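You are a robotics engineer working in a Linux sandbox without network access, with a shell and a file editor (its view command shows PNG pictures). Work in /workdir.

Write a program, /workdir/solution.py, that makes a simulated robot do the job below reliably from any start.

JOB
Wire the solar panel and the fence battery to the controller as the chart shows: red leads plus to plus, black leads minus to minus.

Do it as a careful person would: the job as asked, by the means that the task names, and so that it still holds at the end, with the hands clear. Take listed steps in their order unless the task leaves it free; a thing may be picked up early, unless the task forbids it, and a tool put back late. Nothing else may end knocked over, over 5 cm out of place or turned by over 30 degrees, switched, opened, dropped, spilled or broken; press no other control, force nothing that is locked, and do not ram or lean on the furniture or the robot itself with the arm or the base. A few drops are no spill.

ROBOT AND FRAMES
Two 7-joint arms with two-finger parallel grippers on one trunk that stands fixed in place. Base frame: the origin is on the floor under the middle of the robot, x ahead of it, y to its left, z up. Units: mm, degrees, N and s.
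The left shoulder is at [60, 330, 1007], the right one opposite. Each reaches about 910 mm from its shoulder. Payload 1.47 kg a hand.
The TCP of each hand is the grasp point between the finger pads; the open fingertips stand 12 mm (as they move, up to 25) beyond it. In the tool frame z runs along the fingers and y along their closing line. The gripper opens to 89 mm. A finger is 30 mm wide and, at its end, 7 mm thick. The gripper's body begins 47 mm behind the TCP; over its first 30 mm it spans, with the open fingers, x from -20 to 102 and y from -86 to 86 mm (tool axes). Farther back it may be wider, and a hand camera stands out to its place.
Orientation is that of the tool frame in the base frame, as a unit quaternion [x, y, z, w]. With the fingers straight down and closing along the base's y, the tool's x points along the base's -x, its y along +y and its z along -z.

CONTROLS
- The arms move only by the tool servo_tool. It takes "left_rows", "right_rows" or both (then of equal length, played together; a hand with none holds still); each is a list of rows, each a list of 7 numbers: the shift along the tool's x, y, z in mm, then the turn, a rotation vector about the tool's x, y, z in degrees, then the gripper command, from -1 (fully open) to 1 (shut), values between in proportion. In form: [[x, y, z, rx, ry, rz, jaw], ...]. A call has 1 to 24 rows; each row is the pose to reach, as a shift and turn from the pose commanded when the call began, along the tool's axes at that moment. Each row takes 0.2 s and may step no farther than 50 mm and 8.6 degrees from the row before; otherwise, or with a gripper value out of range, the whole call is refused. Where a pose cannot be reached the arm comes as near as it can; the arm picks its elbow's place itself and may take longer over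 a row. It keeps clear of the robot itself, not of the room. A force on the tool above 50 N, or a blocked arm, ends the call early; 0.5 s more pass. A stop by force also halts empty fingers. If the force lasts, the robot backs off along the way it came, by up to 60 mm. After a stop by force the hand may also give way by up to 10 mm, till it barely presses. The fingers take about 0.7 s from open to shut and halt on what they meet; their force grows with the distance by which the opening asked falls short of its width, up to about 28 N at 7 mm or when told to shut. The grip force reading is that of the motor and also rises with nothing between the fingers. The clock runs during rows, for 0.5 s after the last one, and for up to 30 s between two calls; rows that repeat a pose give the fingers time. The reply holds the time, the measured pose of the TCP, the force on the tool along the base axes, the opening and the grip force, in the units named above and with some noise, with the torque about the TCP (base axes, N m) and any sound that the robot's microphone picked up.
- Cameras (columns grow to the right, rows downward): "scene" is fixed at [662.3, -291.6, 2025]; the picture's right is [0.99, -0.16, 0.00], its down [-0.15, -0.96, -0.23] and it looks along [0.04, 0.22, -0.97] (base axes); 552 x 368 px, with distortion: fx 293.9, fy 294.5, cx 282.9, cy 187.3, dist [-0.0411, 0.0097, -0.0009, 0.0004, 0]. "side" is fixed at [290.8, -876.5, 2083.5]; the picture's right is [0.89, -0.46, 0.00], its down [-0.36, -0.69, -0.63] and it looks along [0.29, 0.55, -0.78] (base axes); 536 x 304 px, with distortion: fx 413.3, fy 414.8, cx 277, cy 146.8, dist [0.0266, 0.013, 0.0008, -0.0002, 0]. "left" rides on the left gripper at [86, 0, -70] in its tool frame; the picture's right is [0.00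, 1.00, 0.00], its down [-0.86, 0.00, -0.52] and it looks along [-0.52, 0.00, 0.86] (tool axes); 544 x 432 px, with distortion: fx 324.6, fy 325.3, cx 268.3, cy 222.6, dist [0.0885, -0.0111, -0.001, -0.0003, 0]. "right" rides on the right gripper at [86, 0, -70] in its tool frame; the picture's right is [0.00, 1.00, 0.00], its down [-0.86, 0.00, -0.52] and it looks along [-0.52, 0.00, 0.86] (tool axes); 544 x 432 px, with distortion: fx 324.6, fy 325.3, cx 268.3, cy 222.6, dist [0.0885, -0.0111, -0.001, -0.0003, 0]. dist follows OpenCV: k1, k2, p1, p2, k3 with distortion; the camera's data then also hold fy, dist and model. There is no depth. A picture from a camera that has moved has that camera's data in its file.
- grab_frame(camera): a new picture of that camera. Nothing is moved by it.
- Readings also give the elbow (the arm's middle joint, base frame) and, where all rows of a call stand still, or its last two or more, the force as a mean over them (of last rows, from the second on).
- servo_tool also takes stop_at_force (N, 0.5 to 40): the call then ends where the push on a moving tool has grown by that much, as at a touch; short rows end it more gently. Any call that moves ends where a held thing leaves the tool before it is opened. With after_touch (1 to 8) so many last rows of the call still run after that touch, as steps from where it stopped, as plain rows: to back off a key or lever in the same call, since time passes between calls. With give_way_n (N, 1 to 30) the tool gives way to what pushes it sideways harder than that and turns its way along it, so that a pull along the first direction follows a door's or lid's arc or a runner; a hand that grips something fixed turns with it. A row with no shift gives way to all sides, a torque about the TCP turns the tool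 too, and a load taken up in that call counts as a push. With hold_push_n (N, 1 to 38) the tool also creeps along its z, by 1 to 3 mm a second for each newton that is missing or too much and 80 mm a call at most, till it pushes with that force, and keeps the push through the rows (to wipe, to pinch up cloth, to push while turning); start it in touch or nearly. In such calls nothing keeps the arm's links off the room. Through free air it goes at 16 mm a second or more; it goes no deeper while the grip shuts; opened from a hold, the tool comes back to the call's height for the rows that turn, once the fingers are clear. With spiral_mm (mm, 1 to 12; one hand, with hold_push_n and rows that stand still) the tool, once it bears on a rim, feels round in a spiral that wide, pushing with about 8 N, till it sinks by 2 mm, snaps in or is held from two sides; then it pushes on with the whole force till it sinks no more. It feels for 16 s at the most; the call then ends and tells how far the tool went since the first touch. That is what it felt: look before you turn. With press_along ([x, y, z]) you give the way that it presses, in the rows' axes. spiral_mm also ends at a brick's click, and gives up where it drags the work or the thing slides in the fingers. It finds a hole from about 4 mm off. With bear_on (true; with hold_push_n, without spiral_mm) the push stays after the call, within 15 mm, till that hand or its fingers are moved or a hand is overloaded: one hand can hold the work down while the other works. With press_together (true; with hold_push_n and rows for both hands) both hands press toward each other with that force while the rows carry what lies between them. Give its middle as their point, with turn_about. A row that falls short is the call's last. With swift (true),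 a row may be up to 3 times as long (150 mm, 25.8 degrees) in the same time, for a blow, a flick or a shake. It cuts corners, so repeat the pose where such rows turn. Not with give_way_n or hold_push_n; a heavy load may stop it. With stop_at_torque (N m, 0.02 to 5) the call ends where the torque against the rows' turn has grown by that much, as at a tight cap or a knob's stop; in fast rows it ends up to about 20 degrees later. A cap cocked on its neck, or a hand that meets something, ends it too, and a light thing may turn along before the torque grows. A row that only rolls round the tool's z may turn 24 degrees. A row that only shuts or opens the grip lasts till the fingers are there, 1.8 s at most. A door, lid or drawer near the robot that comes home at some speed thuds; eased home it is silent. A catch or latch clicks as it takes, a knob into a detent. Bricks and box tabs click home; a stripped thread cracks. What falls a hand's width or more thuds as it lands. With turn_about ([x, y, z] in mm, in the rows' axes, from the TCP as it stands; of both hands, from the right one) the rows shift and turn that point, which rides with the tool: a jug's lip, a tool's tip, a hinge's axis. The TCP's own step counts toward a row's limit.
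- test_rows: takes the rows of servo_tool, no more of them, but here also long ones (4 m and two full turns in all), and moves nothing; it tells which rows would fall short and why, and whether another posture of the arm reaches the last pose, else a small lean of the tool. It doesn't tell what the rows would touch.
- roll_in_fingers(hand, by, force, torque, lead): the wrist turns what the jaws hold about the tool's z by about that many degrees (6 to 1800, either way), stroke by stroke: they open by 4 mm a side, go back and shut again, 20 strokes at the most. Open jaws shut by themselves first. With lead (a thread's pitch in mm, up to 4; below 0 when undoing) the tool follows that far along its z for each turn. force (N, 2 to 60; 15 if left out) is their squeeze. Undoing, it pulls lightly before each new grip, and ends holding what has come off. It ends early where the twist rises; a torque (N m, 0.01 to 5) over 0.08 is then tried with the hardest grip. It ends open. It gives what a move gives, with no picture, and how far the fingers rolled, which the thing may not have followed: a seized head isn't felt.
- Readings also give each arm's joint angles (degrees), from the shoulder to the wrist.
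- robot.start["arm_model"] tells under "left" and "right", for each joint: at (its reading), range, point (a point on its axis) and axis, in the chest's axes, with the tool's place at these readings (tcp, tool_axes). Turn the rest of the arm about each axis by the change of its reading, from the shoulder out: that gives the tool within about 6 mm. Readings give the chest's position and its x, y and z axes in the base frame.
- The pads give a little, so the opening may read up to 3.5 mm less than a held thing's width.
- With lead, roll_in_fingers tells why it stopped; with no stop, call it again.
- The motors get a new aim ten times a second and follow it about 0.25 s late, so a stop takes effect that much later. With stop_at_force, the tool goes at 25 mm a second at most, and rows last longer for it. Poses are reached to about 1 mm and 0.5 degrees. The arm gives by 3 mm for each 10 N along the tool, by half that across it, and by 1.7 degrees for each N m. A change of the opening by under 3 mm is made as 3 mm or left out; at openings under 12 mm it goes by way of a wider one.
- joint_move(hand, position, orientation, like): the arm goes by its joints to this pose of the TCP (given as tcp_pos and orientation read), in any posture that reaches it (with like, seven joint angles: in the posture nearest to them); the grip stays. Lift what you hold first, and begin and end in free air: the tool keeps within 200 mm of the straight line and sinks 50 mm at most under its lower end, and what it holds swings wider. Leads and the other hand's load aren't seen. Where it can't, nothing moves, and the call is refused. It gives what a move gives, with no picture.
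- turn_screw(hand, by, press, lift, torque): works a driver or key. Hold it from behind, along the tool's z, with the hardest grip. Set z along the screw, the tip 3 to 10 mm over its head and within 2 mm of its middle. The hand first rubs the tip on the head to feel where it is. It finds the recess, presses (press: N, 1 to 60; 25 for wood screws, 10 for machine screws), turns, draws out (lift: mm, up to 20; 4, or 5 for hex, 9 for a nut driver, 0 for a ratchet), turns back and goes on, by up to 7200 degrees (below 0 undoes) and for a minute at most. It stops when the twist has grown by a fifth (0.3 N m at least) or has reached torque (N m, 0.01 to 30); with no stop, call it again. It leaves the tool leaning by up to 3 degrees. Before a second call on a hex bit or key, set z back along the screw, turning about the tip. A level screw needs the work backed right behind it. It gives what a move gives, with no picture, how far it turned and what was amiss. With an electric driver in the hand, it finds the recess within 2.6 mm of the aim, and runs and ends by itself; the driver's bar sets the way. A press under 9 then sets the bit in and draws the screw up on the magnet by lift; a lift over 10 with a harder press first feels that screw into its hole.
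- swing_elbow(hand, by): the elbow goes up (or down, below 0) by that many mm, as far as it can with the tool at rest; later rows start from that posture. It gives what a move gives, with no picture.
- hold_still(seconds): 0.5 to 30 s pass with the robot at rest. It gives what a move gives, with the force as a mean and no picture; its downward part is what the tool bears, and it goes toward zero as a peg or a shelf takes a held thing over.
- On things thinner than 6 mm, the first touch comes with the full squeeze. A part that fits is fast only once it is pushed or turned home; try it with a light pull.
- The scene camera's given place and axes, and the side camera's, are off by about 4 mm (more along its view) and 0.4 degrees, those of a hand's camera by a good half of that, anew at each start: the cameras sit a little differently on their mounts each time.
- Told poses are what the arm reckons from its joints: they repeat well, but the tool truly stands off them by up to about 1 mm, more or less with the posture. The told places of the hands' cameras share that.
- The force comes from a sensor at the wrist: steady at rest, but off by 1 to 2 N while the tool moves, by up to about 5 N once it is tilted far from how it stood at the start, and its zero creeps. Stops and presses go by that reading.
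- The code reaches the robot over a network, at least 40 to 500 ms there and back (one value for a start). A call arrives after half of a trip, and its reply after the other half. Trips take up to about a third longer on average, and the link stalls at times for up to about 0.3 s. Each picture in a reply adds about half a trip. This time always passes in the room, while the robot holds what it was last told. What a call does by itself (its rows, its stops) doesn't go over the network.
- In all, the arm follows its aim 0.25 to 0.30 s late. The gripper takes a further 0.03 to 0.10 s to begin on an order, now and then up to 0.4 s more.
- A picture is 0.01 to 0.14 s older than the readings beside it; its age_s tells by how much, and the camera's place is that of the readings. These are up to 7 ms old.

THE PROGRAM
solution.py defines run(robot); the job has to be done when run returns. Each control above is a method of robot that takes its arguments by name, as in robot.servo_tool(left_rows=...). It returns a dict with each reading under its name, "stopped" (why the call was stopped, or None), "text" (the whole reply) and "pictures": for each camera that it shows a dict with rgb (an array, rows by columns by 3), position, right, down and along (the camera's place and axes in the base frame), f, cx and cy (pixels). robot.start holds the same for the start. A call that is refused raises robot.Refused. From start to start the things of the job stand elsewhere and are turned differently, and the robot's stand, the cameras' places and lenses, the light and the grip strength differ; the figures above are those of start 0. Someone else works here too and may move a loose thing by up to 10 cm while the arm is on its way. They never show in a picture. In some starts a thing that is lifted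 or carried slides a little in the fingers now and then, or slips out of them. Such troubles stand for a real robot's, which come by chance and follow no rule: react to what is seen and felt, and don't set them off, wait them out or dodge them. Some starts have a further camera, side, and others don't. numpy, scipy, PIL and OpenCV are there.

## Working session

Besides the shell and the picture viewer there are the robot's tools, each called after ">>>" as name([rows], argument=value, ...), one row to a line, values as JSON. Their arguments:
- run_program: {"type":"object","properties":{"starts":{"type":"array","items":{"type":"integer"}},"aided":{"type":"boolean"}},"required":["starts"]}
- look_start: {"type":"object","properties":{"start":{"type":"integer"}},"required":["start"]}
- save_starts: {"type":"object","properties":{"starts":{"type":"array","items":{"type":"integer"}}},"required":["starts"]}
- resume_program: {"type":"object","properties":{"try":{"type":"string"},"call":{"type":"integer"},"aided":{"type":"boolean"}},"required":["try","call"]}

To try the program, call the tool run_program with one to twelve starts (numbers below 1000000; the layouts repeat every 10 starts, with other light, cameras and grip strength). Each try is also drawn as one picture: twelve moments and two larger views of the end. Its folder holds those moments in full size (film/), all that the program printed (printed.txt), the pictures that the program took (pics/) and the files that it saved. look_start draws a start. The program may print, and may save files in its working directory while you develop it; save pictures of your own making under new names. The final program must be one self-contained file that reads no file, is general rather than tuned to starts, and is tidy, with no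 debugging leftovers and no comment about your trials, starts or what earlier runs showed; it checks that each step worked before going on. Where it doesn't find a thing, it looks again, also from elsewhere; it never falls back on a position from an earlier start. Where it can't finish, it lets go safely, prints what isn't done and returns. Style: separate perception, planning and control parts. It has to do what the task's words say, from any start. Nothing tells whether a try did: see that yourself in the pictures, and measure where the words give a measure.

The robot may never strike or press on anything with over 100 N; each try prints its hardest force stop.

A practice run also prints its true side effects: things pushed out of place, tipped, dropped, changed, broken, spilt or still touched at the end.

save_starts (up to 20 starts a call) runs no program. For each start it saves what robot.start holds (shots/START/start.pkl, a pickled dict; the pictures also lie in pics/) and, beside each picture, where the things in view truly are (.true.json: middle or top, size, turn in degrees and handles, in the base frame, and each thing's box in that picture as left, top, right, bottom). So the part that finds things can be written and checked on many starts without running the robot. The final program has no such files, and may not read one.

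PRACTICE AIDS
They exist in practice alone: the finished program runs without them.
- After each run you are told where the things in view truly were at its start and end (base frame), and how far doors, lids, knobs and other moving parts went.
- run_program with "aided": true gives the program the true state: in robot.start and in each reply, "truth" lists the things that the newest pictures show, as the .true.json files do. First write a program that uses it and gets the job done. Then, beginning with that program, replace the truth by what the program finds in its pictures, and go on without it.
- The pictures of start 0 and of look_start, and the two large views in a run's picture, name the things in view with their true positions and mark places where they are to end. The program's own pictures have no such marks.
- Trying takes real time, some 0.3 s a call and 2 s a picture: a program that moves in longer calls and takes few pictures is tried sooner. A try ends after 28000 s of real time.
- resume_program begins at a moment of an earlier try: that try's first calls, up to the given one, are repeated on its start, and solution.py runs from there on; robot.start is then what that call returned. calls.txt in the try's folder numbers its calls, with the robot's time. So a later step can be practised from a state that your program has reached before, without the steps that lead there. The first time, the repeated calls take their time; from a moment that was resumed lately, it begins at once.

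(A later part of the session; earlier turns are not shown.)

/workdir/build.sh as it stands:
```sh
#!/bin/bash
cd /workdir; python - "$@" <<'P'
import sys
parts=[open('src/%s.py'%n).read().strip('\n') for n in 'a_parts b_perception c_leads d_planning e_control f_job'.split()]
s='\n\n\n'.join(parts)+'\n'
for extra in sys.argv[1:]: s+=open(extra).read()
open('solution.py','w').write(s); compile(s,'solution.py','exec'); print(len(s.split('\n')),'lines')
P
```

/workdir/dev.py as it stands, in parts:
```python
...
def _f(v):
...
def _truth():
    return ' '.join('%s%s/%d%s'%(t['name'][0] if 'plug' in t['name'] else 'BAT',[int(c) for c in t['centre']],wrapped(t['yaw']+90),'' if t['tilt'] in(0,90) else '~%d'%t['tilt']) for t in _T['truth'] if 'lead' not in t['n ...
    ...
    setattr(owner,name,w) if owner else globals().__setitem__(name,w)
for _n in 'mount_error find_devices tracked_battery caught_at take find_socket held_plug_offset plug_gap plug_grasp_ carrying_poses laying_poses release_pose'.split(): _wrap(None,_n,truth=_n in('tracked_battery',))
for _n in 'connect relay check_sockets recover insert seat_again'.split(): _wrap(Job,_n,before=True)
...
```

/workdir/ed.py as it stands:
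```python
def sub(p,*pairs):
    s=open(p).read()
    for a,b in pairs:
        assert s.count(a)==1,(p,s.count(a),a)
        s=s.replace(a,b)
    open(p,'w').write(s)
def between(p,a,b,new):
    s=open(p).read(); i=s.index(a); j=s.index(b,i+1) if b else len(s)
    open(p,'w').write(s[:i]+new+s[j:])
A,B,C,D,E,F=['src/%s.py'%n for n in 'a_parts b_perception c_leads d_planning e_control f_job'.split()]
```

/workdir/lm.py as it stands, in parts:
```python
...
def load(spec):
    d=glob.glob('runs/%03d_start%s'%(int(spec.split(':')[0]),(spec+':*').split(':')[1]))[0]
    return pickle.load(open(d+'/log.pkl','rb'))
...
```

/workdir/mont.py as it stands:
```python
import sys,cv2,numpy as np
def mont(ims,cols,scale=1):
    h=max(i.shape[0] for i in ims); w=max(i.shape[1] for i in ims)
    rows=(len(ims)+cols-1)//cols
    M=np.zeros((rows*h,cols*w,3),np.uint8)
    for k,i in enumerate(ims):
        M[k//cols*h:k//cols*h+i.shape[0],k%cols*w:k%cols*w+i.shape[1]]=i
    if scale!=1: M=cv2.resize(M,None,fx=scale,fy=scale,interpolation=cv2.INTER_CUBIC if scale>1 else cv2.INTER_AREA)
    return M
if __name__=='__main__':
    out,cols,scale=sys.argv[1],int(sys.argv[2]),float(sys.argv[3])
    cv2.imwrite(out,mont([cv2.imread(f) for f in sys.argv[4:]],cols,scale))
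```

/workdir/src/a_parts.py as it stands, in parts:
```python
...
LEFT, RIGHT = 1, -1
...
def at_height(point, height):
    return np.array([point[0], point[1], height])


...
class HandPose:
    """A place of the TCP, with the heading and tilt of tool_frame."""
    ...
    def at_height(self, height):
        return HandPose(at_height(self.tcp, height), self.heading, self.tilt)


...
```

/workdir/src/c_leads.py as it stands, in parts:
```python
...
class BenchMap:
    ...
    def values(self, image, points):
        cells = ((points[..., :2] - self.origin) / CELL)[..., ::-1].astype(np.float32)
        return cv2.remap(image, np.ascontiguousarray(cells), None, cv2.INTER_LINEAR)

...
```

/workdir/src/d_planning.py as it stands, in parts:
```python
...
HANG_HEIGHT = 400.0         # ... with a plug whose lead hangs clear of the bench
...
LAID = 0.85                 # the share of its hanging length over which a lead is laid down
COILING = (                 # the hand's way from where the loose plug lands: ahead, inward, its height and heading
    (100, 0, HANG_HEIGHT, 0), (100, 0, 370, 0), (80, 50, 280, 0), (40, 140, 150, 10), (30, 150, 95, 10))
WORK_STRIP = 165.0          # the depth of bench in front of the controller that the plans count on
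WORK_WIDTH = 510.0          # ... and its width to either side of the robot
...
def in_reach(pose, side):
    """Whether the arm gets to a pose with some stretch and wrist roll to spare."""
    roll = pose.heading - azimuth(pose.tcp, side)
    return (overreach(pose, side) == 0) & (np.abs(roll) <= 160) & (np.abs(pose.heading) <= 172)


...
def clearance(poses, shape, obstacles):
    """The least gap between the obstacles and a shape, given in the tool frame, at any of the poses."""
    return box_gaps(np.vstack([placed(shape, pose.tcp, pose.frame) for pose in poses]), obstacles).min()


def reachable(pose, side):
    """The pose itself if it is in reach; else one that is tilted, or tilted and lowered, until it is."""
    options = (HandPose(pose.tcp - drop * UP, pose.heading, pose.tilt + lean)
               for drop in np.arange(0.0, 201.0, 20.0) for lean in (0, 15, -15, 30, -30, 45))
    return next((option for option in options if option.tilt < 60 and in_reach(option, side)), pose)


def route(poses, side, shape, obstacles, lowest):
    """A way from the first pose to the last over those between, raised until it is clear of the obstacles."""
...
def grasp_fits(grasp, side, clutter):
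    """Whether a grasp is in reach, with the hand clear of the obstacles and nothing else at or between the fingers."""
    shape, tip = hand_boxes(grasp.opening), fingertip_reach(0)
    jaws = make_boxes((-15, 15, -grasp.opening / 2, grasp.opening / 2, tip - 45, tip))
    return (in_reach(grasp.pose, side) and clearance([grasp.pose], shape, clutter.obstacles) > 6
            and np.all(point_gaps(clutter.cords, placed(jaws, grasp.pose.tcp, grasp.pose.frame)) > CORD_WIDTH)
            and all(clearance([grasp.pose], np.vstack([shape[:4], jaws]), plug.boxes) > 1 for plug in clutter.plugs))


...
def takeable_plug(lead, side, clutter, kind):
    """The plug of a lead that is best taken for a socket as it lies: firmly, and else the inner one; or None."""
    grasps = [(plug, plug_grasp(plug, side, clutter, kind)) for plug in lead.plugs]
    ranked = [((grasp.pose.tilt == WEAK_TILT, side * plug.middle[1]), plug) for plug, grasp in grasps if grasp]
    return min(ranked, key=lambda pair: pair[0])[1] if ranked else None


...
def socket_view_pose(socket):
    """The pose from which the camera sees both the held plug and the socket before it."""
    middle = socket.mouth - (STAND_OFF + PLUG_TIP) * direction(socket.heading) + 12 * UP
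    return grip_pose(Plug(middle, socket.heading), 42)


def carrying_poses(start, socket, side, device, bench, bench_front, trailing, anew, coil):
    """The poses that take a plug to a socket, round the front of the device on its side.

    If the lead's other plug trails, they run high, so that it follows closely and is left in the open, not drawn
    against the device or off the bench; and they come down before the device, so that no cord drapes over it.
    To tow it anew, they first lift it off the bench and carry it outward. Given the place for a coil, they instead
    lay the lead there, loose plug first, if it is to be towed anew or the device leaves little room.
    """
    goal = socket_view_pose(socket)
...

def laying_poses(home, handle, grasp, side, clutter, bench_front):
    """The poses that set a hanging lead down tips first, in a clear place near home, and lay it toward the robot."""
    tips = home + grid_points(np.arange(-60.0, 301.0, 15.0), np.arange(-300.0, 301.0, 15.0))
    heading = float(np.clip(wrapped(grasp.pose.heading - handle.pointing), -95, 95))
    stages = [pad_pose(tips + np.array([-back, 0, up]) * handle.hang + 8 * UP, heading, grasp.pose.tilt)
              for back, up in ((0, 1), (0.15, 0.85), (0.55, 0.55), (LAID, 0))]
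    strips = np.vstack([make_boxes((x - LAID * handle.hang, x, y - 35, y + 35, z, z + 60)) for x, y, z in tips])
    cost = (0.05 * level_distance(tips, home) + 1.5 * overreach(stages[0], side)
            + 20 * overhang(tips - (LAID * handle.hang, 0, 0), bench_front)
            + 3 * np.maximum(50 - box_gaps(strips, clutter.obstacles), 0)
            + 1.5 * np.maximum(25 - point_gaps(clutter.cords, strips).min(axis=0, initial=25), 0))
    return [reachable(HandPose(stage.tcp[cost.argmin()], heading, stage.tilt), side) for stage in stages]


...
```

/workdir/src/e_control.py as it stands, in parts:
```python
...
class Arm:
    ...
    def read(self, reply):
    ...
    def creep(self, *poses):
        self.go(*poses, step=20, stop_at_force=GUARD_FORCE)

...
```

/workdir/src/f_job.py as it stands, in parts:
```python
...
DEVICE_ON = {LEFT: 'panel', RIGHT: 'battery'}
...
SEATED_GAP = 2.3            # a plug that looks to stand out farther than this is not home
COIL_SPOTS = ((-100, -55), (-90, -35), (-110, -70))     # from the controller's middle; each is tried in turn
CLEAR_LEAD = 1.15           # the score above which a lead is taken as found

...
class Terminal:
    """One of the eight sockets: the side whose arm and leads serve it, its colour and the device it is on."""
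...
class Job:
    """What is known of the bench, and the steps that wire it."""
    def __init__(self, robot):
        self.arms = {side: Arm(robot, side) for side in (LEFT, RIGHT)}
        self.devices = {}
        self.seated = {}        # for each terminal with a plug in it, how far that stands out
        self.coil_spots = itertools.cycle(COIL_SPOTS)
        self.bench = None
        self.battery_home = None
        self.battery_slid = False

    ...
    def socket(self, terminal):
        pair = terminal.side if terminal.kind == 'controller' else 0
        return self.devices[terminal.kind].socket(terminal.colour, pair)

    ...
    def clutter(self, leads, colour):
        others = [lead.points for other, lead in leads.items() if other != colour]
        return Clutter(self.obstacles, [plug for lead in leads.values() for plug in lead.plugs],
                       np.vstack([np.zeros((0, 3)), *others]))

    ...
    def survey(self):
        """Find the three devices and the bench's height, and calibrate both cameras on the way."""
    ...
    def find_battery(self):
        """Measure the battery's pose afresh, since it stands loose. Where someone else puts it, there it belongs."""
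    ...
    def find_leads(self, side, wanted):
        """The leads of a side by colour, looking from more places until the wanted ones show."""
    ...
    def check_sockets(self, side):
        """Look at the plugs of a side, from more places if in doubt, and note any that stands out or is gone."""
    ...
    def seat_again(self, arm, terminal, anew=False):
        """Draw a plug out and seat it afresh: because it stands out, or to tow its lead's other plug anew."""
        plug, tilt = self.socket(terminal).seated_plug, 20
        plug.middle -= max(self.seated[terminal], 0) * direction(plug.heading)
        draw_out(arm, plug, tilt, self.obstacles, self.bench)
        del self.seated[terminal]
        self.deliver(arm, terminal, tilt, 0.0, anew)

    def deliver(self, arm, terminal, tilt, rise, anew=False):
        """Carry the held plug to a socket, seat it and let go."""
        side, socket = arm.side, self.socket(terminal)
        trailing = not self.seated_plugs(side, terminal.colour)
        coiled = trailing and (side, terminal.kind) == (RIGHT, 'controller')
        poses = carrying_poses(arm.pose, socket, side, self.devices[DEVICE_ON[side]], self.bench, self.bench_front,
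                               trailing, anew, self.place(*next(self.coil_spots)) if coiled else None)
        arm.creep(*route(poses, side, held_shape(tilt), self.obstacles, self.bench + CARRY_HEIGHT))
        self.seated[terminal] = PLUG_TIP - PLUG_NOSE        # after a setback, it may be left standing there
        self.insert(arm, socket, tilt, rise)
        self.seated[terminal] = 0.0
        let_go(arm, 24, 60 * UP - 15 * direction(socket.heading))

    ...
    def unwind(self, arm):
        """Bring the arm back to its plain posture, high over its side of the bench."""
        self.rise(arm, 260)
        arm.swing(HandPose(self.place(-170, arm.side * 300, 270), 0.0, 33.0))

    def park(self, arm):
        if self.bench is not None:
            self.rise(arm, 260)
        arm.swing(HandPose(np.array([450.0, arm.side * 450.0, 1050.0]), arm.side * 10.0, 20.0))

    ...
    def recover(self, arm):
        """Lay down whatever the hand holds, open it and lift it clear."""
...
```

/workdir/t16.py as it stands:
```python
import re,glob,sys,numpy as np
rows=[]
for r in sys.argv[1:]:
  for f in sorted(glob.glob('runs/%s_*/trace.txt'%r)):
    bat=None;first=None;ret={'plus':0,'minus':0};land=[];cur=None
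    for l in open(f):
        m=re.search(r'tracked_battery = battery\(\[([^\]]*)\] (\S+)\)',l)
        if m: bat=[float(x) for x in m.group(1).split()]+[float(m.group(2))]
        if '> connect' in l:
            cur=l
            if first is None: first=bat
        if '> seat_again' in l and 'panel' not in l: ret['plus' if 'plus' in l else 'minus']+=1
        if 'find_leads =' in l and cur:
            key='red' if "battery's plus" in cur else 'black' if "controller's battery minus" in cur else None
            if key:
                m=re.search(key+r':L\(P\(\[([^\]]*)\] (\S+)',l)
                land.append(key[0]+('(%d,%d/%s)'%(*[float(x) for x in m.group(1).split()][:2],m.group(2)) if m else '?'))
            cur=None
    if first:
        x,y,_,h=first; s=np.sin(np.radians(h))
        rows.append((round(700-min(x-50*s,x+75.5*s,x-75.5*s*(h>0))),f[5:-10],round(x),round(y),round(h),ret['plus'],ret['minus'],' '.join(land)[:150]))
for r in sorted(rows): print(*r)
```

>>> run_program(starts=[220,222,223,224,225,228], aided=true)

```text
start 220: the program ran to its end; ended at 941 s after 479 calls; force stops 0; side effects: none; picture: runs/043_start220/film.png
truly, at the start (base frame, mm): red lead middle [551.0, 420.0, 743.0]; red plug middle [646.0, 479.0, 747.0], turned -73.0 degrees; red plug middle [662.0, 427.0, 747.0], turned -73.0 degrees; black lead middle [586.0, 305.0, 743.0]; black plug middle [670.0, 377.0, 747.0], turned -63.0 degrees; black plug middle [695.0, 329.0, 747.0], turned -63.0 degrees; red lead middle [568.0, -335.0, 743.0]; red plug middle [676.0, -307.0, 747.0], turned -89.0 degrees; red plug middle [677.0, -361.0, 747.0], turned -89.0 degrees; black lead middle [718.0, -381.0, 743.0]; black plug middle [784.0, -286.0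, 747.0], turned -69.0 degrees; black plug middle [803.0, -336.0, 747.0], turned -69.0 degrees; fence battery middle [653.0, -105.0, 793.0], turned -68.0 degrees
truly, at the end (base frame, mm): red lead middle [583.0, 191.0, 765.0]; red plug middle [686.0, 265.0, 778.0], turned -90.0 degrees; red plug middle [687.0, 114.0, 778.0], turned -90.0 degrees; black lead middle [592.0, 149.0, 771.0]; black plug middle [687.0, 70.0, 778.0], turned -90.0 degrees; black plug middle [687.0, 220.0, 778.0], turned -80.0 degrees; red lead middle [566.0, -89.0, 765.0]; red plug middle [586.0, -163.0, 778.0], turned -49.0 degrees; red plug middle [686.0, 10.0, 778.0], turned -89.0 degrees; black lead middle [577.0, -127.0, 778.0]; black plug middle [685.0, -35.0, 778.0], turned -89.0 degrees; black plug middle [616.0, -196.0, 778.0], turned -50.0 degrees; fence battery middle [647.0, -139.0, 793.0], turned -49.0 degrees
Setback at the battery's plus socket: the fingers came down on something
Setback at the battery's plus socket: the hand met something
Done: all eight plugs are seated.
TRUTH r[686, 265, 778]/0 r[687, 114, 778]/0 b[687, 70, 778]/0 b[687, 220, 778]/10 r[586, -163, 778]/41 r[686, 10, 778]/1 b[685, -35, 778]/1 b[616, -196, 778]/40 BAT[647, -139, 793]/41
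time 940.7 calls 479

start 222: the program ran to its end; ended at 1218 s after 579 calls; force stops 0; side effects: none; picture: runs/043_start222/film.png
truly, at the start (base frame, mm): red lead middle [598.0, 600.0, 743.0]; red plug middle [708.0, 582.0, 747.0], turned -113.0 degrees; red plug middle [687.0, 532.0, 747.0], turned -113.0 degrees; black lead middle [576.0, 284.0, 743.0]; black plug middle [648.0, 369.0, 747.0], turned -54.0 degrees; black plug middle [679.0, 325.0, 747.0], turned -54.0 degrees; red lead middle [788.0, -142.0, 743.0]; red plug middle [890.0, -188.0, 747.0], turned -128.0 degrees; red plug middle [855.0, -229.0, 747.0], turned -128.0 degrees; black lead middle [694.0, -511.0, 743.0]; black plug middle [764.0, -425.0, 747.0], turned -53.0 degrees; black plug middle [797.0, -468.0, 747.0], turned -53.0 degrees; fence battery middle [624.0, -88.0, 793.0], turned -70.0 degrees
truly, at the end (base frame, mm): red lead middle [583.0, 191.0, 761.0]; red plug middle [686.0, 266.0, 778.0], turned -91.0 degrees; red plug middle [686.0, 115.0, 778.0], turned -90.0 degrees; black lead middle [584.0, 145.0, 759.0]; black plug middle [686.0, 220.0, 778.0], turned -90.0 degrees; black plug middle [686.0, 70.0, 778.0], turned -90.0 degrees; red lead middle [555.0, -70.0, 768.0]; red plug middle [558.0, -137.0, 778.0], turned -54.0 degrees; red plug middle [685.0, 10.0, 778.0], turned -89.0 degrees; black lead middle [551.0, -94.0, 778.0]; black plug middle [584.0, -174.0, 778.0], turned -55.0 degrees; black plug middle [686.0, -34.0, 778.0], turned -91.0 degrees; fence battery middle [620.0, -120.0, 793.0], turned -54.0 degrees
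Setback at the battery's plus socket: the red plug cannot be taken where it was seen
Setback at the battery's plus socket: the red plug cannot be taken where it was seen
Done: all eight plugs are seated.
TRUTH r[686, 266, 778]/-1 r[686, 115, 778]/0 b[686, 220, 778]/0 b[686, 70, 778]/0~91 r[558, -137, 778]/36 r[685, 10, 778]/1 b[584, -174, 778]/35 b[686, -34, 778]/-1 BAT[620, -120, 793]/36
time 1217.8 calls 579

start 223: the program ran to its end; ended at 713 s after 360 calls; force stops 0; side effects: none; picture: runs/043_start223/film.png
truly, at the start (base frame, mm): red lead middle [604.0, 569.0, 743.0]; red plug middle [715.0, 558.0, 747.0], turned -110.0 degrees; red plug middle [697.0, 507.0, 747.0], turned -110.0 degrees; black lead middle [534.0, 331.0, 743.0]; black plug middle [641.0, 361.0, 747.0], turned -88.0 degrees; black plug middle [643.0, 307.0, 747.0], turned -88.0 degrees; red lead middle [757.0, -293.0, 743.0]; red plug middle [853.0, -237.0, 747.0], turned -74.0 degrees; red plug middle [868.0, -289.0, 747.0], turned -73.0 degrees; black lead middle [563.0, -403.0, 743.0]; black plug middle [673.0, -395.0, 747.0], turned -100.0 degrees; black plug middle [664.0, -448.0, 747.0], turned -100.0 degrees; fence battery middle [705.0, -190.0, 793.0], turned -121.0 degrees
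truly, at the end (base frame, mm): red lead middle [584.0, 190.0, 761.0]; red plug middle [686.0, 266.0, 778.0], turned -90.0 degrees; red plug middle [687.0, 114.0, 778.0], turned -90.0 degrees; black lead middle [585.0, 145.0, 759.0]; black plug middle [687.0, 220.0, 778.0], turned -90.0 degrees; black plug middle [686.0, 70.0, 778.0], turned -90.0 degrees; red lead middle [577.0, -41.0, 759.0]; red plug middle [687.0, 11.0, 778.0], turned -90.0 degrees; red plug middle [665.0, -139.0, 778.0], turned -123.0 degrees; black lead middle [583.0, -83.0, 763.0]; black plug middle [641.0, -177.0, 778.0], turned -122.0 degrees; black plug middle [687.0, -35.0, 778.0], turned -90.0 degrees; fence battery middle [704.0, -190.0, 793.0], turned -123.0 degrees
Done: all eight plugs are seated.
TRUTH r[686, 266, 778]/0 r[687, 114, 778]/0 b[687, 220, 778]/0 b[686, 70, 778]/0 r[687, 11, 778]/0 r[665, -139, 778]/-33 b[641, -177, 778]/-32~91 b[687, -35, 778]/0 BAT[704, -190, 793]/-33
time 712.7 calls 360

start 224: the program ran to its end; ended at 902 s after 411 calls; force stops 0; side effects: none; picture: runs/043_start224/film.png
truly, at the start (base frame, mm): red lead middle [716.0, 513.0, 743.0]; red plug middle [821.0, 549.0, 747.0], turned -85.0 degrees; red plug middle [825.0, 495.0, 747.0], turned -85.0 degrees; black lead middle [545.0, 313.0, 743.0]; black plug middle [643.0, 365.0, 747.0], turned -76.0 degrees; black plug middle [656.0, 312.0, 747.0], turned -76.0 degrees; red lead middle [605.0, -337.0, 743.0]; red plug middle [708.0, -294.0, 747.0], turned -81.0 degrees; red plug middle [716.0, -347.0, 747.0], turned -81.0 degrees; black lead middle [567.0, -494.0, 743.0]; black plug middle [648.0, -418.0, 747.0], turned -61.0 degrees; black plug middle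 [674.0, -466.0, 747.0], turned -61.0 degrees; fence battery middle [618.0, -66.0, 793.0], turned -54.0 degrees
truly, at the end (base frame, mm): red lead middle [584.0, 190.0, 761.0]; red plug middle [686.0, 266.0, 778.0], turned -90.0 degrees; red plug middle [687.0, 114.0, 778.0], turned -90.0 degrees; black lead middle [584.0, 145.0, 759.0]; black plug middle [686.0, 220.0, 778.0], turned -90.0 degrees; black plug middle [686.0, 70.0, 778.0], turned -90.0 degrees; red lead middle [542.0, -64.0, 756.0]; red plug middle [687.0, 10.0, 778.0], turned -89.0 degrees; red plug middle [558.0, -135.0, 778.0], turned -40.0 degrees; black lead middle [557.0, -87.0, 774.0]; black plug middle [592.0, -164.0, 778.0], turned -40.0 degrees; black plug middle [686.0, -34.0, 778.0], turned -91.0 degrees
Done: all eight plugs are seated.
TRUTH r[686, 266, 778]/0 r[687, 114, 778]/0 b[686, 220, 778]/0 b[686, 70, 778]/0 r[687, 10, 778]/1~91 r[558, -135, 778]/50~91 b[592, -164, 778]/50 b[686, -34, 778]/-1 BAT[614, -103, 793]/51
time 901.8 calls 411

start 225: the program ran to its end; ended at 3195 s after 1360 calls; force stops 0; side effects: none; picture: runs/043_start225/film.png
truly, at the start (base frame, mm): red lead middle [758.0, 412.0, 743.0]; red plug middle [842.0, 485.0, 747.0], turned -63.0 degrees; red plug middle [867.0, 437.0, 747.0], turned -63.0 degrees; black lead middle [578.0, 452.0, 743.0]; black plug middle [689.0, 451.0, 747.0], turned -104.0 degrees; black plug middle [675.0, 399.0, 747.0], turned -104.0 degrees; red lead middle [559.0, -270.0, 743.0]; red plug middle [669.0, -285.0, 747.0], turned -111.0 degrees; red plug middle [649.0, -335.0, 747.0], turned -111.0 degrees; black lead middle [662.0, -422.0, 743.0]; black plug middle [772.0, -434.0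, 747.0], turned -110.0 degrees; black plug middle [753.0, -485.0, 747.0], turned -110.0 degrees
truly, at the end (base frame, mm): red lead middle [584.0, 190.0, 761.0]; red plug middle [687.0, 265.0, 778.0], turned -89.0 degrees; red plug middle [687.0, 115.0, 778.0], turned -90.0 degrees; black lead middle [584.0, 145.0, 759.0]; black plug middle [686.0, 220.0, 778.0], turned -89.0 degrees; black plug middle [686.0, 70.0, 778.0], turned -91.0 degrees; red lead middle [575.0, 30.0, 752.0]; red plug middle [668.0, 18.0, 747.0], turned -115.0 degrees; red plug middle [687.0, 11.0, 778.0], turned -90.0 degrees; black lead middle [576.0, -54.0, 761.0]; black plug middle [621.0, -145.0, 778.0], turned -132.0 degrees; black plug middle [687.0, -35.0, 778.0], turned -89.0 degrees; fence battery middle [681.0, -169.0, 793.0], turned -132.0 degrees
Setback at the battery's plus socket: the hand met something
Setback at the battery's plus socket: the hand met something
Setback at the battery's plus socket: the hand met something
Setback at the battery's plus socket: the hand met something
Setback at the battery's plus socket: the hand met something
Setback at the battery's plus socket: the red plug cannot be taken where it was seen
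Setback at the battery's plus socket: the hand met something
Setback at the battery's plus socket: the hand met something
Not done: no plug is seated in the battery's plus socket.
TRUTH r[687, 265, 778]/1 r[687, 115, 778]/0 b[686, 220, 778]/1~91 b[686, 70, 778]/-1~91 r[668, 18, 747]/-25 r[687, 11, 778]/0 b[621, -145, 778]/-42 b[687, -35, 778]/1~91 BAT[681, -169, 793]/-42 BAT[990, -86, 873]/-14
time 3194.4 calls 1360

start 228: the program ran to its end; ended at 824 s after 369 calls; force stops 0; side effects: none; picture: runs/043_start228/film.png
truly, at the start (base frame, mm): red lead middle [651.0, 501.0, 743.0]; red plug middle [745.0, 562.0, 747.0], turned -71.0 degrees; red plug middle [762.0, 510.0, 747.0], turned -71.0 degrees; black lead middle [625.0, 432.0, 769.0]; black plug middle [728.0, 388.0, 749.0], turned 158.0 degrees; black plug middle [688.0, 356.0, 747.0], turned -165.0 degrees; red lead middle [660.0, -294.0, 743.0]; red plug middle [772.0, -291.0, 747.0], turned -102.0 degrees; red plug middle [760.0, -343.0, 747.0], turned -102.0 degrees; black lead middle [603.0, -421.0, 743.0]; black plug middle [714.0, -424.0, 747.0], turned -106.0 degrees; black plug middle [700.0, -476.0, 747.0], turned -106.0 degrees; fence battery middle [699.0, -171.0, 793.0], turned -117.0 degrees
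truly, at the end (base frame, mm): red lead middle [583.0, 190.0, 764.0]; red plug middle [686.0, 266.0, 778.0], turned -90.0 degrees; red plug middle [687.0, 114.0, 778.0], turned -90.0 degrees; black lead middle [585.0, 150.0, 761.0]; black plug middle [687.0, 220.0, 778.0], turned -90.0 degrees; black plug middle [686.0, 70.0, 778.0], turned -79.0 degrees; red lead middle [586.0, -38.0, 761.0]; red plug middle [656.0, -124.0, 778.0], turned -117.0 degrees; red plug middle [687.0, 10.0, 778.0], turned -89.0 degrees; black lead middle [579.0, -74.0, 765.0]; black plug middle [636.0, -164.0, 778.0], turned -117.0 degrees; black plug middle [687.0, -35.0, 778.0], turned -89.0 degrees
Done: all eight plugs are seated.
TRUTH r[686, 266, 778]/0~89 r[687, 114, 778]/0 b[687, 220, 778]/0 b[686, 70, 778]/11 r[656, -124, 778]/-27 r[687, 10, 778]/1 b[636, -164, 778]/-27 b[687, -35, 778]/1 BAT[699, -172, 793]/-27
time 823.7 calls 369
```

```bash
cd /workdir && python t16.py 043 | cut -c1-260; python - <<'P'
import pickle,cv2,re,glob
from mont import mont
ims=[]
for s,k in ((220,2),(222,2),(223,1),(224,2),(225,4),(228,1)):
    d='runs/043_start%d'%s; L=pickle.load(open(d+'/log.pkl','rb')); want=False; n=0
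    for l in open(d+'/trace.txt'):
        if "> connect the battery's plus" in l: want=True
        m=re.search(r'pic (\d+) find_leads',l)
        if m and want and n<k:
            im=cv2.cvtColor(L[int(m.group(1))-1]['pic']['rgb'],cv2.COLOR_RGB2BGR)[70:330,0:300].copy(); cv2.putText(im,'%d:%s'%(s,m.group(1)),(5,250),0,0.6,(0,255,255),2); ims.append(im); want=False; n+=1
cv2.imwrite('view/a.png',mont(ims,4,1.0))
P
```

```text
73 043_start223 666 -167 -31 0 0 r(653,-34/0) b(551,-301/-66)
76 043_start220 655 -229 24 1 0 r(667,17/-26) r(670,17/-28) r(669,13/-18) r(671,53/-14) b(656,-362/-74)
76 043_start224 638 -226 11 0 0 r(666,-20/6) b(630,-442/-37)
77 043_start228 657 -150 -26 1 0 r(668,21/-25) r(670,48/-8) b(560,-311/-58)
95 043_start222 632 -228 21 4 0 r(679,43/-37) r(680,50/-32) r(683,5/-42) r(612,77/147) r(608,77/152) r(612,75/148) r(680,59/-28) b(616,-475/-42)
105 043_start225 646 -139 -42 21 0 r(672,22/-19) r(674,42/-10) r(672,4/-32) r(678,7/-32) r(674,10/-20) r(672,24/-20) r(671,44/-12) r(668,2/-34) r(671,4/-24) b(529,-224/-66) r(671,7/-24)
```

View /workdir/view/a.png

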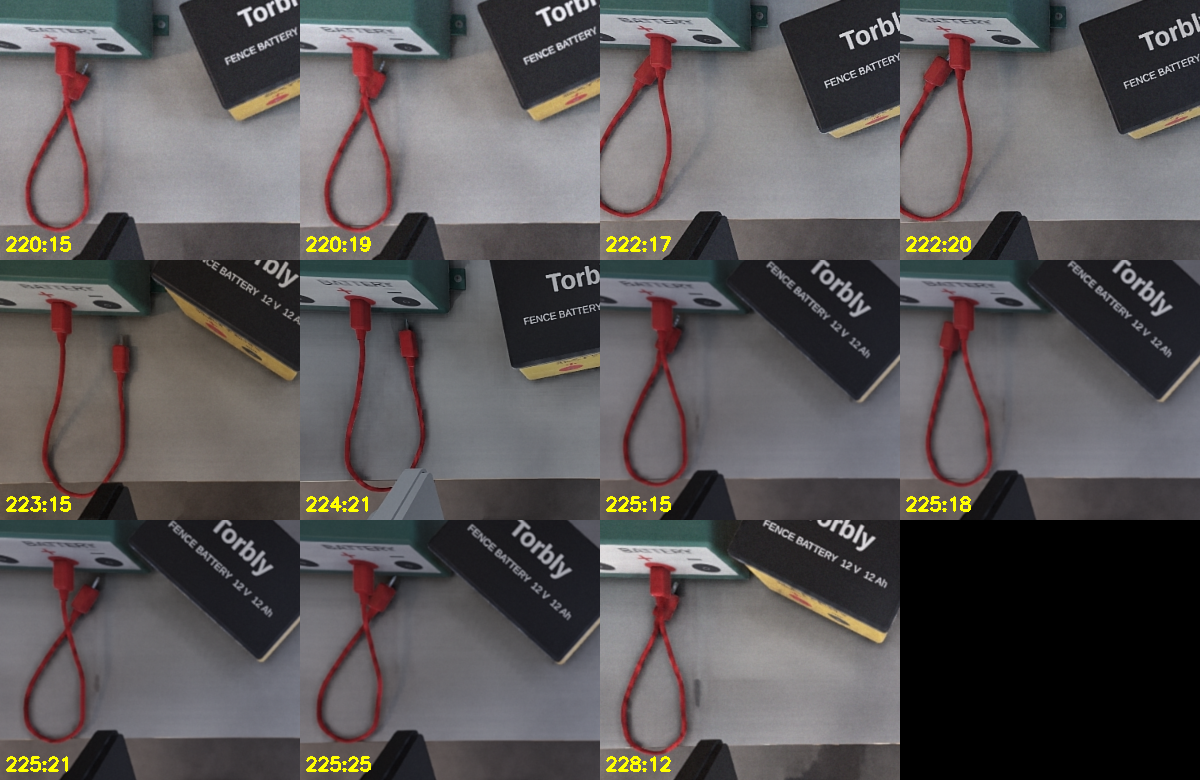

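```bash
cd /workdir && grep -n "> connect the battery's plus" runs/043_start225/trace.txt runs/043_start222/trace.txt runs/043_start220/trace.txt | awk '{print $1,$2}' | awk '!s[substr($1,1,18)]++'; python - <<'P'
exec(open('ed.py').read())
between('x9.py',"    V={","    for name",'''    V={
     'A':[(640,20,200,0,35),(660,75,400,0,35),(660,75,250,0,35),(650,75,110,0,35)],
     'B':[(640,20,200,0,35),(680,60,400,0,35),(680,60,300,0,35),(650,110,110,10,35)],
     'C':[(640,0,200,0,35),(660,-55,400,0,35),(660,-55,300,0,35),(640,-10,150,0,35)],
     'D':[(640,20,200,0,35),(660,70,400,40,35),(660,70,250,40,35),(640,50,110,20,35)],
     'E':[(640,0,200,0,35),(660,-40,400,-45,35),(660,-40,300,-45,35),(640,10,150,-20,35)],
     'A2':[(640,20,200,0,35),(660,75,400,0,35),(660,75,250,0,35),(650,75,110,0,35)],
    }
''')
P
./build.sh dev.py x9.py
```

```text
runs/043_start225/trace.txt:78: 85
runs/043_start222/trace.txt:99: 108
runs/043_start220/trace.txt:69: 79
1914 lines
```

>>> resume_program(try="runs/043_start225", call=85, aided=true)

```text
start 225: the program ran to its end; ended at 751 s after 211 calls; force stops 0; side effects: none; picture: runs/044_start225/film.png
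truly, at the start (base frame, mm): red lead middle [758.0, 412.0, 743.0]; red plug middle [842.0, 485.0, 747.0], turned -63.0 degrees; red plug middle [867.0, 437.0, 747.0], turned -63.0 degrees; black lead middle [578.0, 452.0, 743.0]; black plug middle [689.0, 451.0, 747.0], turned -104.0 degrees; black plug middle [675.0, 399.0, 747.0], turned -104.0 degrees; red lead middle [559.0, -270.0, 743.0]; red plug middle [669.0, -285.0, 747.0], turned -111.0 degrees; red plug middle [649.0, -335.0, 747.0], turned -111.0 degrees; black lead middle [662.0, -422.0, 743.0]; black plug middle [772.0, -434.0, 747.0], turned -110.0 degrees; black plug middle [753.0, -485.0, 747.0], turned -110.0 degrees
truly, at the end (base frame, mm): red lead middle [758.0, 412.0, 743.0]; red plug middle [842.0, 485.0, 747.0], turned -63.0 degrees; red plug middle [867.0, 437.0, 747.0], turned -63.0 degrees; black lead middle [578.0, 452.0, 743.0]; black plug middle [689.0, 451.0, 747.0], turned -104.0 degrees; black plug middle [675.0, 399.0, 747.0], turned -104.0 degrees; red lead middle [573.0, 54.0, 751.0]; red plug middle [667.0, 136.0, 747.0], turned -66.0 degrees; red plug middle [686.0, 11.0, 778.0], turned -90.0 degrees; black lead middle [662.0, -422.0, 743.0]; black plug middle [772.0, -434.0, 747.0], turned -110.0 degrees; black plug middle [753.0, -485.0, 747.0], turned -110.0 degrees; fence battery middle [680.0, -168.0, 793.0], turned -132.0 degrees
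A ['r[673,135,747]/21', 'r[687,11,778]/0~91']
B ['r[672,100,747]/12', 'r[686,11,778]/0~91']
C ['r[660,-22,747]/-39', 'r[687,11,778]/0~91']
D ['r[642,115,747]/25', 'r[687,11,778]/0~91']
E ['r[665,-5,747]/-38', 'r[687,11,778]/0~91']
A2 ['r[667,136,747]/24', 'r[686,11,778]/0~91']
Not done: no plug is seated in the battery's plus socket, the battery's minus socket, the controller's battery minus socket, the controller's panel minus socket, the panel's minus socket, the controller's panel plus socket, the panel's plus socket.
TRUTH r[842, 485, 747]/27 r[867, 437, 747]/27 b[689, 451, 747]/-14 b[675, 399, 747]/-14 r[667, 136, 747]/24 r[686, 11, 778]/0~91 b[772, -434, 747]/-20 b[753, -485, 747]/-20 BAT[680, -168, 793]/-42
time 750.1 calls 211
```

>>> resume_program(try="runs/043_start222", call=108, aided=true)

```text
start 222: the program ran to its end; ended at 808 s after 231 calls; force stops 0; side effects: none; picture: runs/045_start222/film.png
truly, at the start (base frame, mm): red lead middle [598.0, 600.0, 743.0]; red plug middle [708.0, 582.0, 747.0], turned -113.0 degrees; red plug middle [687.0, 532.0, 747.0], turned -113.0 degrees; black lead middle [576.0, 284.0, 743.0]; black plug middle [648.0, 369.0, 747.0], turned -54.0 degrees; black plug middle [679.0, 325.0, 747.0], turned -54.0 degrees; red lead middle [788.0, -142.0, 743.0]; red plug middle [890.0, -188.0, 747.0], turned -128.0 degrees; red plug middle [855.0, -229.0, 747.0], turned -128.0 degrees; black lead middle [694.0, -511.0, 743.0]; black plug middle [764.0, -425.0, 747.0], turned -53.0 degrees; black plug middle [797.0, -468.0, 747.0], turned -53.0 degrees; fence battery middle [624.0, -88.0, 793.0], turned -70.0 degrees
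truly, at the end (base frame, mm): red lead middle [598.0, 600.0, 743.0]; red plug middle [708.0, 582.0, 747.0], turned -113.0 degrees; red plug middle [687.0, 532.0, 747.0], turned -113.0 degrees; black lead middle [576.0, 284.0, 743.0]; black plug middle [648.0, 369.0, 747.0], turned -54.0 degrees; black plug middle [679.0, 325.0, 747.0], turned -54.0 degrees; red lead middle [589.0, 72.0, 752.0]; red plug middle [698.0, 152.0, 747.0], turned -69.0 degrees; red plug middle [687.0, 10.0, 778.0], turned -90.0 degrees; black lead middle [694.0, -511.0, 743.0]; black plug middle [764.0, -425.0, 747.0], turned -53.0 degrees; black plug middle [797.0, -468.0, 747.0], turned -53.0 degrees; fence battery middle [671.0, -211.0, 793.0], turned -69.0 degrees
A ['r[691,157,747]/23', 'r[686,10,778]/0~91']
B ['r[673,107,747]/8', 'r[687,10,778]/0']
C ['r[677,4,747]/-37', 'r[686,11,778]/0']
D ['r[625,140,747]/33', 'r[687,10,778]/1~91']
E ['r[676,-7,747]/-46', 'r[687,10,778]/0']
A2 ['r[698,152,747]/21', 'r[687,10,778]/0']
Not done: no plug is seated in the battery's plus socket, the battery's minus socket, the controller's battery minus socket, the controller's panel minus socket, the panel's minus socket, the controller's panel plus socket, the panel's plus socket.
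TRUTH r[708, 582, 747]/-23 r[687, 532, 747]/-23 b[648, 369, 747]/36 b[679, 325, 747]/36 r[698, 152, 747]/21 r[687, 10, 778]/0 b[764, -425, 747]/37 b[797, -468, 747]/37 BAT[671, -211, 793]/21
time 807.5 calls 231
```

>>> resume_program(try="runs/040_start195", call=263, aided=true)

```text
start 195: the program ran to its end; ended at 1076 s after 222 calls; force stops 0; side effects: none; picture: runs/046_start195/film.png
truly, at the start (base frame, mm): red lead middle [758.0, 412.0, 743.0]; red plug middle [842.0, 485.0, 747.0], turned -63.0 degrees; red plug middle [867.0, 437.0, 747.0], turned -63.0 degrees; black lead middle [578.0, 452.0, 743.0]; black plug middle [689.0, 451.0, 747.0], turned -104.0 degrees; black plug middle [675.0, 399.0, 747.0], turned -104.0 degrees; red lead middle [559.0, -270.0, 743.0]; red plug middle [669.0, -285.0, 747.0], turned -111.0 degrees; red plug middle [649.0, -335.0, 747.0], turned -111.0 degrees; black lead middle [662.0, -422.0, 743.0]; black plug middle [772.0, -434.0, 747.0], turned -110.0 degrees; black plug middle [753.0, -485.0, 747.0], turned -110.0 degrees; fence battery middle [647.0, -150.0, 793.0], turned -116.0 degrees
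truly, at the end (base frame, mm): red lead middle [758.0, 412.0, 743.0]; red plug middle [842.0, 485.0, 747.0], turned -63.0 degrees; red plug middle [867.0, 437.0, 747.0], turned -63.0 degrees; black lead middle [578.0, 452.0, 743.0]; black plug middle [689.0, 451.0, 747.0], turned -104.0 degrees; black plug middle [675.0, 399.0, 747.0], turned -104.0 degrees; red lead middle [638.0, 49.0, 749.0]; red plug middle [687.0, 11.0, 778.0], turned 74.0 degrees; red plug middle [517.0, 59.0, 747.0], turned 106.0 degrees; black lead middle [661.0, -423.0, 743.0]; black plug middle [771.0, -434.0, 747.0], turned -108.0 degrees; black plug middle [753.0, -485.0, 747.0], turned -110.0 degrees; fence battery middle [629.0, -197.0, 793.0], turned -90.0 degrees
A ['r[686,10,778]/-166', 'r[500,34,557]/-105~4']
B ['r[687,11,778]/-168~91', 'r[535,4,747]/-128']
C ['r[687,10,778]/-164', 'r[564,-91,747]/-122']
D ['r[686,10,778]/98', 'r[568,-22,747]/-114']
E ['r[687,11,778]/171', 'r[545,37,747]/175']
A2 ['r[687,11,778]/164~89', 'r[517,59,747]/-164']
Not done: no plug is seated in the battery's plus socket, the battery's minus socket, the controller's battery minus socket, the controller's panel minus socket, the panel's minus socket, the controller's panel plus socket, the panel's plus socket.
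TRUTH r[842, 485, 747]/27 r[867, 437, 747]/27 b[689, 451, 747]/-14 b[675, 399, 747]/-14 r[687, 11, 778]/164~89 r[517, 59, 747]/-164 b[771, -434, 747]/-18 b[753, -485, 747]/-20 BAT[629, -197, 793]/0
time 1075.7 calls 222
```

```bash
cd /workdir && python - <<'P'
exec(open('ed.py').read())
old=open('old/src_040/d_planning.py').read()
orig=old[old.index("def carrying_poses("):old.index("def laying_poses(")]
between(D,"def carrying_poses(","def laying_poses(",orig+'''def coiling_poses(start, socket, bench, left):
    """The poses that lift a lead clear of the bench, set it down so far to the left of a socket and return there.

    Where its loose plug lands depends on how the cord is twisted, but not on what stands farther to the right.
    """
    stages = ((-60, 0, 200, 0), (0, 0, HANG_HEIGHT, 0), (-20, 50, 280, 0), (-70, 110, 95, 10))
    way = [HandPose(at_height(socket.mouth + (x, left + y, 0), bench + z), heading, 35.0)
           for x, y, z, heading in stages]
    return [start, *(reachable(pose, RIGHT) for pose in way), socket_view_pose(socket)]


''')
between(D,"COILING = (","WORK_STRIP = ","")
sub(D,("""    return (in_reach(grasp.pose, side) and clearance([grasp.pose], shape, clutter.obstacles) > 6
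""","""    return (in_reach(grasp.pose, side) and clearance([grasp.pose], np.vstack([shape, jaws]), clutter.obstacles) > 6
"""))
between(F,"COIL_SPOTS = ","CLEAR_LEAD = ","TOW_FARTHER = 190.0         # past the controller's socket, where the battery leaves little room\nCOIL_SHIFTS = (35, -25, 70) # in turn, each time that a lead is laid anew before that socket\n")
sub(F,("self.coil_spots = itertools.cycle(COIL_SPOTS)","self.coil_shifts = itertools.cycle(COIL_SHIFTS)"))
between(F,"        coiled = trailing","        arm.creep(*route(poses, side, held_shape","""        if anew and (side, terminal.kind) == (RIGHT, 'controller'):
            poses = coiling_poses(arm.pose, socket, self.bench, next(self.coil_shifts))
        else:
            farther = TOW_FARTHER if trailing and terminal.kind == 'controller' else 0
            poses = carrying_poses(arm.pose, socket, side, self.devices[DEVICE_ON[side]], self.bench,
                                   self.bench_front, trailing, anew, farther)
""")
sub(F,("COIL_SHIFTS = (35, -25, 70) # in turn","COIL_SHIFTS = (35, -25, 70)     # in turn"))
sub('dev.py',("carrying_poses laying_poses","carrying_poses coiling_poses laying_poses"))
P
cat x7.py; cat > x10.py <<'P'


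# ---- experiment: the retow, with all its shifts ----
def _exp(s):
    arm=s.arms[RIGHT]
    for a in s.arms.values(): s.park(a)
    s.survey(); s.find_battery()
    T=Terminal(RIGHT,'red','controller'); s.seated[T]=0.0
    for k in COIL_SHIFTS:
        try:
            s.unwind(arm); s.seat_again(arm,T,anew=True); s.unwind(arm)
            leads=s.find_leads(RIGHT,['red']); p=takeable_plug(leads['red'],RIGHT,s.clutter(leads,'red'),'battery') if 'red' in leads else None
            print(k,_f(p),[x for x in _truth().replace(', ',',').split(' ') if x[0]=='r' and int(x.split(',')[1])<300])
        except Setback as e:
            print(k,'setback',e); s.recover(arm); s.check_sockets(RIGHT)
            if T not in s.seated: break
Job.carry_out=_exp
P
./build.sh dev.py x10.py; grep -n "> connect the battery's plus" runs/043_start223/trace.txt runs/041_start217/trace.txt | awk '{print $1,$2}' 
```

```text
_connect=Job.connect; _forced={}
def _c2(s,arm,terminal,attempt,stuck):
    """force two retows before each second plug"""
    if s.seated_plugs(terminal.side,terminal.colour):
        n=_forced[terminal]=_forced.get(terminal,0)+1
        if n<=1: stuck=True
    return _connect(s,arm,terminal,attempt,stuck)
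Job.connect=_c2
1910 lines
runs/043_start223/trace.txt:79: 86
runs/041_start217/trace.txt:57: 57
```

>>> resume_program(try="runs/043_start225", call=85, aided=true)

```text
start 225: the program ran to its end; ended at 512 s after 119 calls; force stops 0; side effects: none; picture: runs/047_start225/film.png
truly, at the start (base frame, mm): red lead middle [758.0, 412.0, 743.0]; red plug middle [842.0, 485.0, 747.0], turned -63.0 degrees; red plug middle [867.0, 437.0, 747.0], turned -63.0 degrees; black lead middle [578.0, 452.0, 743.0]; black plug middle [689.0, 451.0, 747.0], turned -104.0 degrees; black plug middle [675.0, 399.0, 747.0], turned -104.0 degrees; red lead middle [559.0, -270.0, 743.0]; red plug middle [669.0, -285.0, 747.0], turned -111.0 degrees; red plug middle [649.0, -335.0, 747.0], turned -111.0 degrees; black lead middle [662.0, -422.0, 743.0]; black plug middle [772.0, -434.0, 747.0], turned -110.0 degrees; black plug middle [753.0, -485.0, 747.0], turned -110.0 degrees
truly, at the end (base frame, mm): red lead middle [758.0, 412.0, 743.0]; red plug middle [842.0, 485.0, 747.0], turned -63.0 degrees; red plug middle [867.0, 437.0, 747.0], turned -63.0 degrees; black lead middle [578.0, 452.0, 743.0]; black plug middle [689.0, 451.0, 747.0], turned -104.0 degrees; black plug middle [675.0, 399.0, 747.0], turned -104.0 degrees; red lead middle [570.0, 44.0, 752.0]; red plug middle [662.0, 114.0, 747.0], turned -75.0 degrees; red plug middle [687.0, 10.0, 778.0], turned -89.0 degrees; black lead middle [662.0, -422.0, 743.0]; black plug middle [772.0, -434.0, 747.0], turned -110.0 degrees; black plug middle [753.0, -485.0, 747.0], turned -110.0 degrees; fence battery middle [680.0, -168.0, 793.0], turned -132.0 degrees
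35 P([666.5  71.8 747.6] 1 s1.06) ['r[665,73,747]/0', 'r[687,11,778]/0']
-25 None ['r[673,14,747]/-26', 'r[687,10,778]/0']
70 P([663.9 112.  747.6] 15 s1.08) ['r[662,114,747]/15', 'r[687,10,778]/1']
Not done: no plug is seated in the battery's plus socket, the battery's minus socket, the controller's battery minus socket, the controller's panel minus socket, the panel's minus socket, the controller's panel plus socket, the panel's plus socket.
TRUTH r[842, 485, 747]/27 r[867, 437, 747]/27 b[689, 451, 747]/-14 b[675, 399, 747]/-14 r[662, 114, 747]/15 r[687, 10, 778]/1 b[772, -434, 747]/-20 b[753, -485, 747]/-20 BAT[680, -168, 793]/-42
time 511.1 calls 119
```

>>> resume_program(try="runs/043_start222", call=108, aided=true)

```text
start 222: the program ran to its end; ended at 561 s after 135 calls; force stops 0; side effects: none; picture: runs/048_start222/film.png
truly, at the start (base frame, mm): red lead middle [598.0, 600.0, 743.0]; red plug middle [708.0, 582.0, 747.0], turned -113.0 degrees; red plug middle [687.0, 532.0, 747.0], turned -113.0 degrees; black lead middle [576.0, 284.0, 743.0]; black plug middle [648.0, 369.0, 747.0], turned -54.0 degrees; black plug middle [679.0, 325.0, 747.0], turned -54.0 degrees; red lead middle [788.0, -142.0, 743.0]; red plug middle [890.0, -188.0, 747.0], turned -128.0 degrees; red plug middle [855.0, -229.0, 747.0], turned -128.0 degrees; black lead middle [694.0, -511.0, 743.0]; black plug middle [764.0, -425.0, 747.0], turned -53.0 degrees; black plug middle [797.0, -468.0, 747.0], turned -53.0 degrees; fence battery middle [624.0, -88.0, 793.0], turned -70.0 degrees
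truly, at the end (base frame, mm): red lead middle [598.0, 600.0, 743.0]; red plug middle [708.0, 582.0, 747.0], turned -113.0 degrees; red plug middle [687.0, 532.0, 747.0], turned -113.0 degrees; black lead middle [576.0, 284.0, 743.0]; black plug middle [648.0, 369.0, 747.0], turned -54.0 degrees; black plug middle [679.0, 325.0, 747.0], turned -54.0 degrees; red lead middle [575.0, 57.0, 751.0]; red plug middle [673.0, 122.0, 747.0], turned -81.0 degrees; red plug middle [687.0, 10.0, 777.0], turned -90.0 degrees; black lead middle [694.0, -511.0, 743.0]; black plug middle [764.0, -425.0, 747.0], turned -53.0 degrees; black plug middle [797.0, -468.0, 747.0], turned -53.0 degrees; fence battery middle [671.0, -211.0, 793.0], turned -69.0 degrees
35 P([679.2  74.5 747.5] -19 s1.05) ['r[674,73,747]/-19', 'r[686,10,778]/0']
-25 P([601.2  79.5 747.5] 146 s0.64) ['r[679,15,747]/-39', 'r[685,11,778]/0~91']
70 P([678.  121.3 747.5] 4 s1.06) ['r[673,122,747]/9', 'r[687,10,777]/0~92']
Not done: no plug is seated in the battery's plus socket, the battery's minus socket, the controller's battery minus socket, the controller's panel minus socket, the panel's minus socket, the controller's panel plus socket, the panel's plus socket.
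TRUTH r[708, 582, 747]/-23 r[687, 532, 747]/-23 b[648, 369, 747]/36 b[679, 325, 747]/36 r[673, 122, 747]/9 r[687, 10, 777]/0~92 b[764, -425, 747]/37 b[797, -468, 747]/37 BAT[671, -211, 793]/21
time 560.7 calls 135
```

>>> resume_program(try="runs/040_start195", call=263, aided=true)

```text
start 195: the program ran to its end; ended at 880 s after 157 calls; force stops 0; side effects: none; picture: runs/049_start195/film.png
truly, at the start (base frame, mm): red lead middle [758.0, 412.0, 743.0]; red plug middle [842.0, 485.0, 747.0], turned -63.0 degrees; red plug middle [867.0, 437.0, 747.0], turned -63.0 degrees; black lead middle [578.0, 452.0, 743.0]; black plug middle [689.0, 451.0, 747.0], turned -104.0 degrees; black plug middle [675.0, 399.0, 747.0], turned -104.0 degrees; red lead middle [559.0, -270.0, 743.0]; red plug middle [669.0, -285.0, 747.0], turned -111.0 degrees; red plug middle [649.0, -335.0, 747.0], turned -111.0 degrees; black lead middle [662.0, -422.0, 743.0]; black plug middle [772.0, -434.0, 747.0], turned -110.0 degrees; black plug middle [753.0, -485.0, 747.0], turned -110.0 degrees; fence battery middle [647.0, -150.0, 793.0], turned -116.0 degrees
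truly, at the end (base frame, mm): red lead middle [758.0, 412.0, 743.0]; red plug middle [842.0, 485.0, 747.0], turned -63.0 degrees; red plug middle [867.0, 437.0, 747.0], turned -63.0 degrees; black lead middle [578.0, 452.0, 743.0]; black plug middle [689.0, 451.0, 747.0], turned -104.0 degrees; black plug middle [675.0, 399.0, 747.0], turned -104.0 degrees; red lead middle [580.0, 57.0, 751.0]; red plug middle [687.0, 11.0, 778.0], turned 91.0 degrees; red plug middle [591.0, -34.0, 747.0], turned -143.0 degrees; black lead middle [661.0, -423.0, 743.0]; black plug middle [771.0, -434.0, 747.0], turned -108.0 degrees; black plug middle [753.0, -485.0, 747.0], turned -110.0 degrees; fence battery middle [629.0, -197.0, 793.0], turned -90.0 degrees
35 P([574.7 -12.2 748.2] -71 s1.10) ['r[686,11,778]/-157', 'r[571,-13,747]/-70']
-25 P([610.7 -21.8 748.2] -44 s1.13) ['r[686,10,778]/-146', 'r[608,-23,747]/-43']
70 P([593.5 -32.  748.2] -54 s1.15) ['r[687,11,778]/-179', 'r[591,-34,747]/-53']
Not done: no plug is seated in the battery's plus socket, the battery's minus socket, the controller's battery minus socket, the controller's panel minus socket, the panel's minus socket, the controller's panel plus socket, the panel's plus socket.
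TRUTH r[842, 485, 747]/27 r[867, 437, 747]/27 b[689, 451, 747]/-14 b[675, 399, 747]/-14 r[687, 11, 778]/-179 r[591, -34, 747]/-53 b[771, -434, 747]/-18 b[753, -485, 747]/-20 BAT[629, -197, 793]/0
time 879.8 calls 157
```

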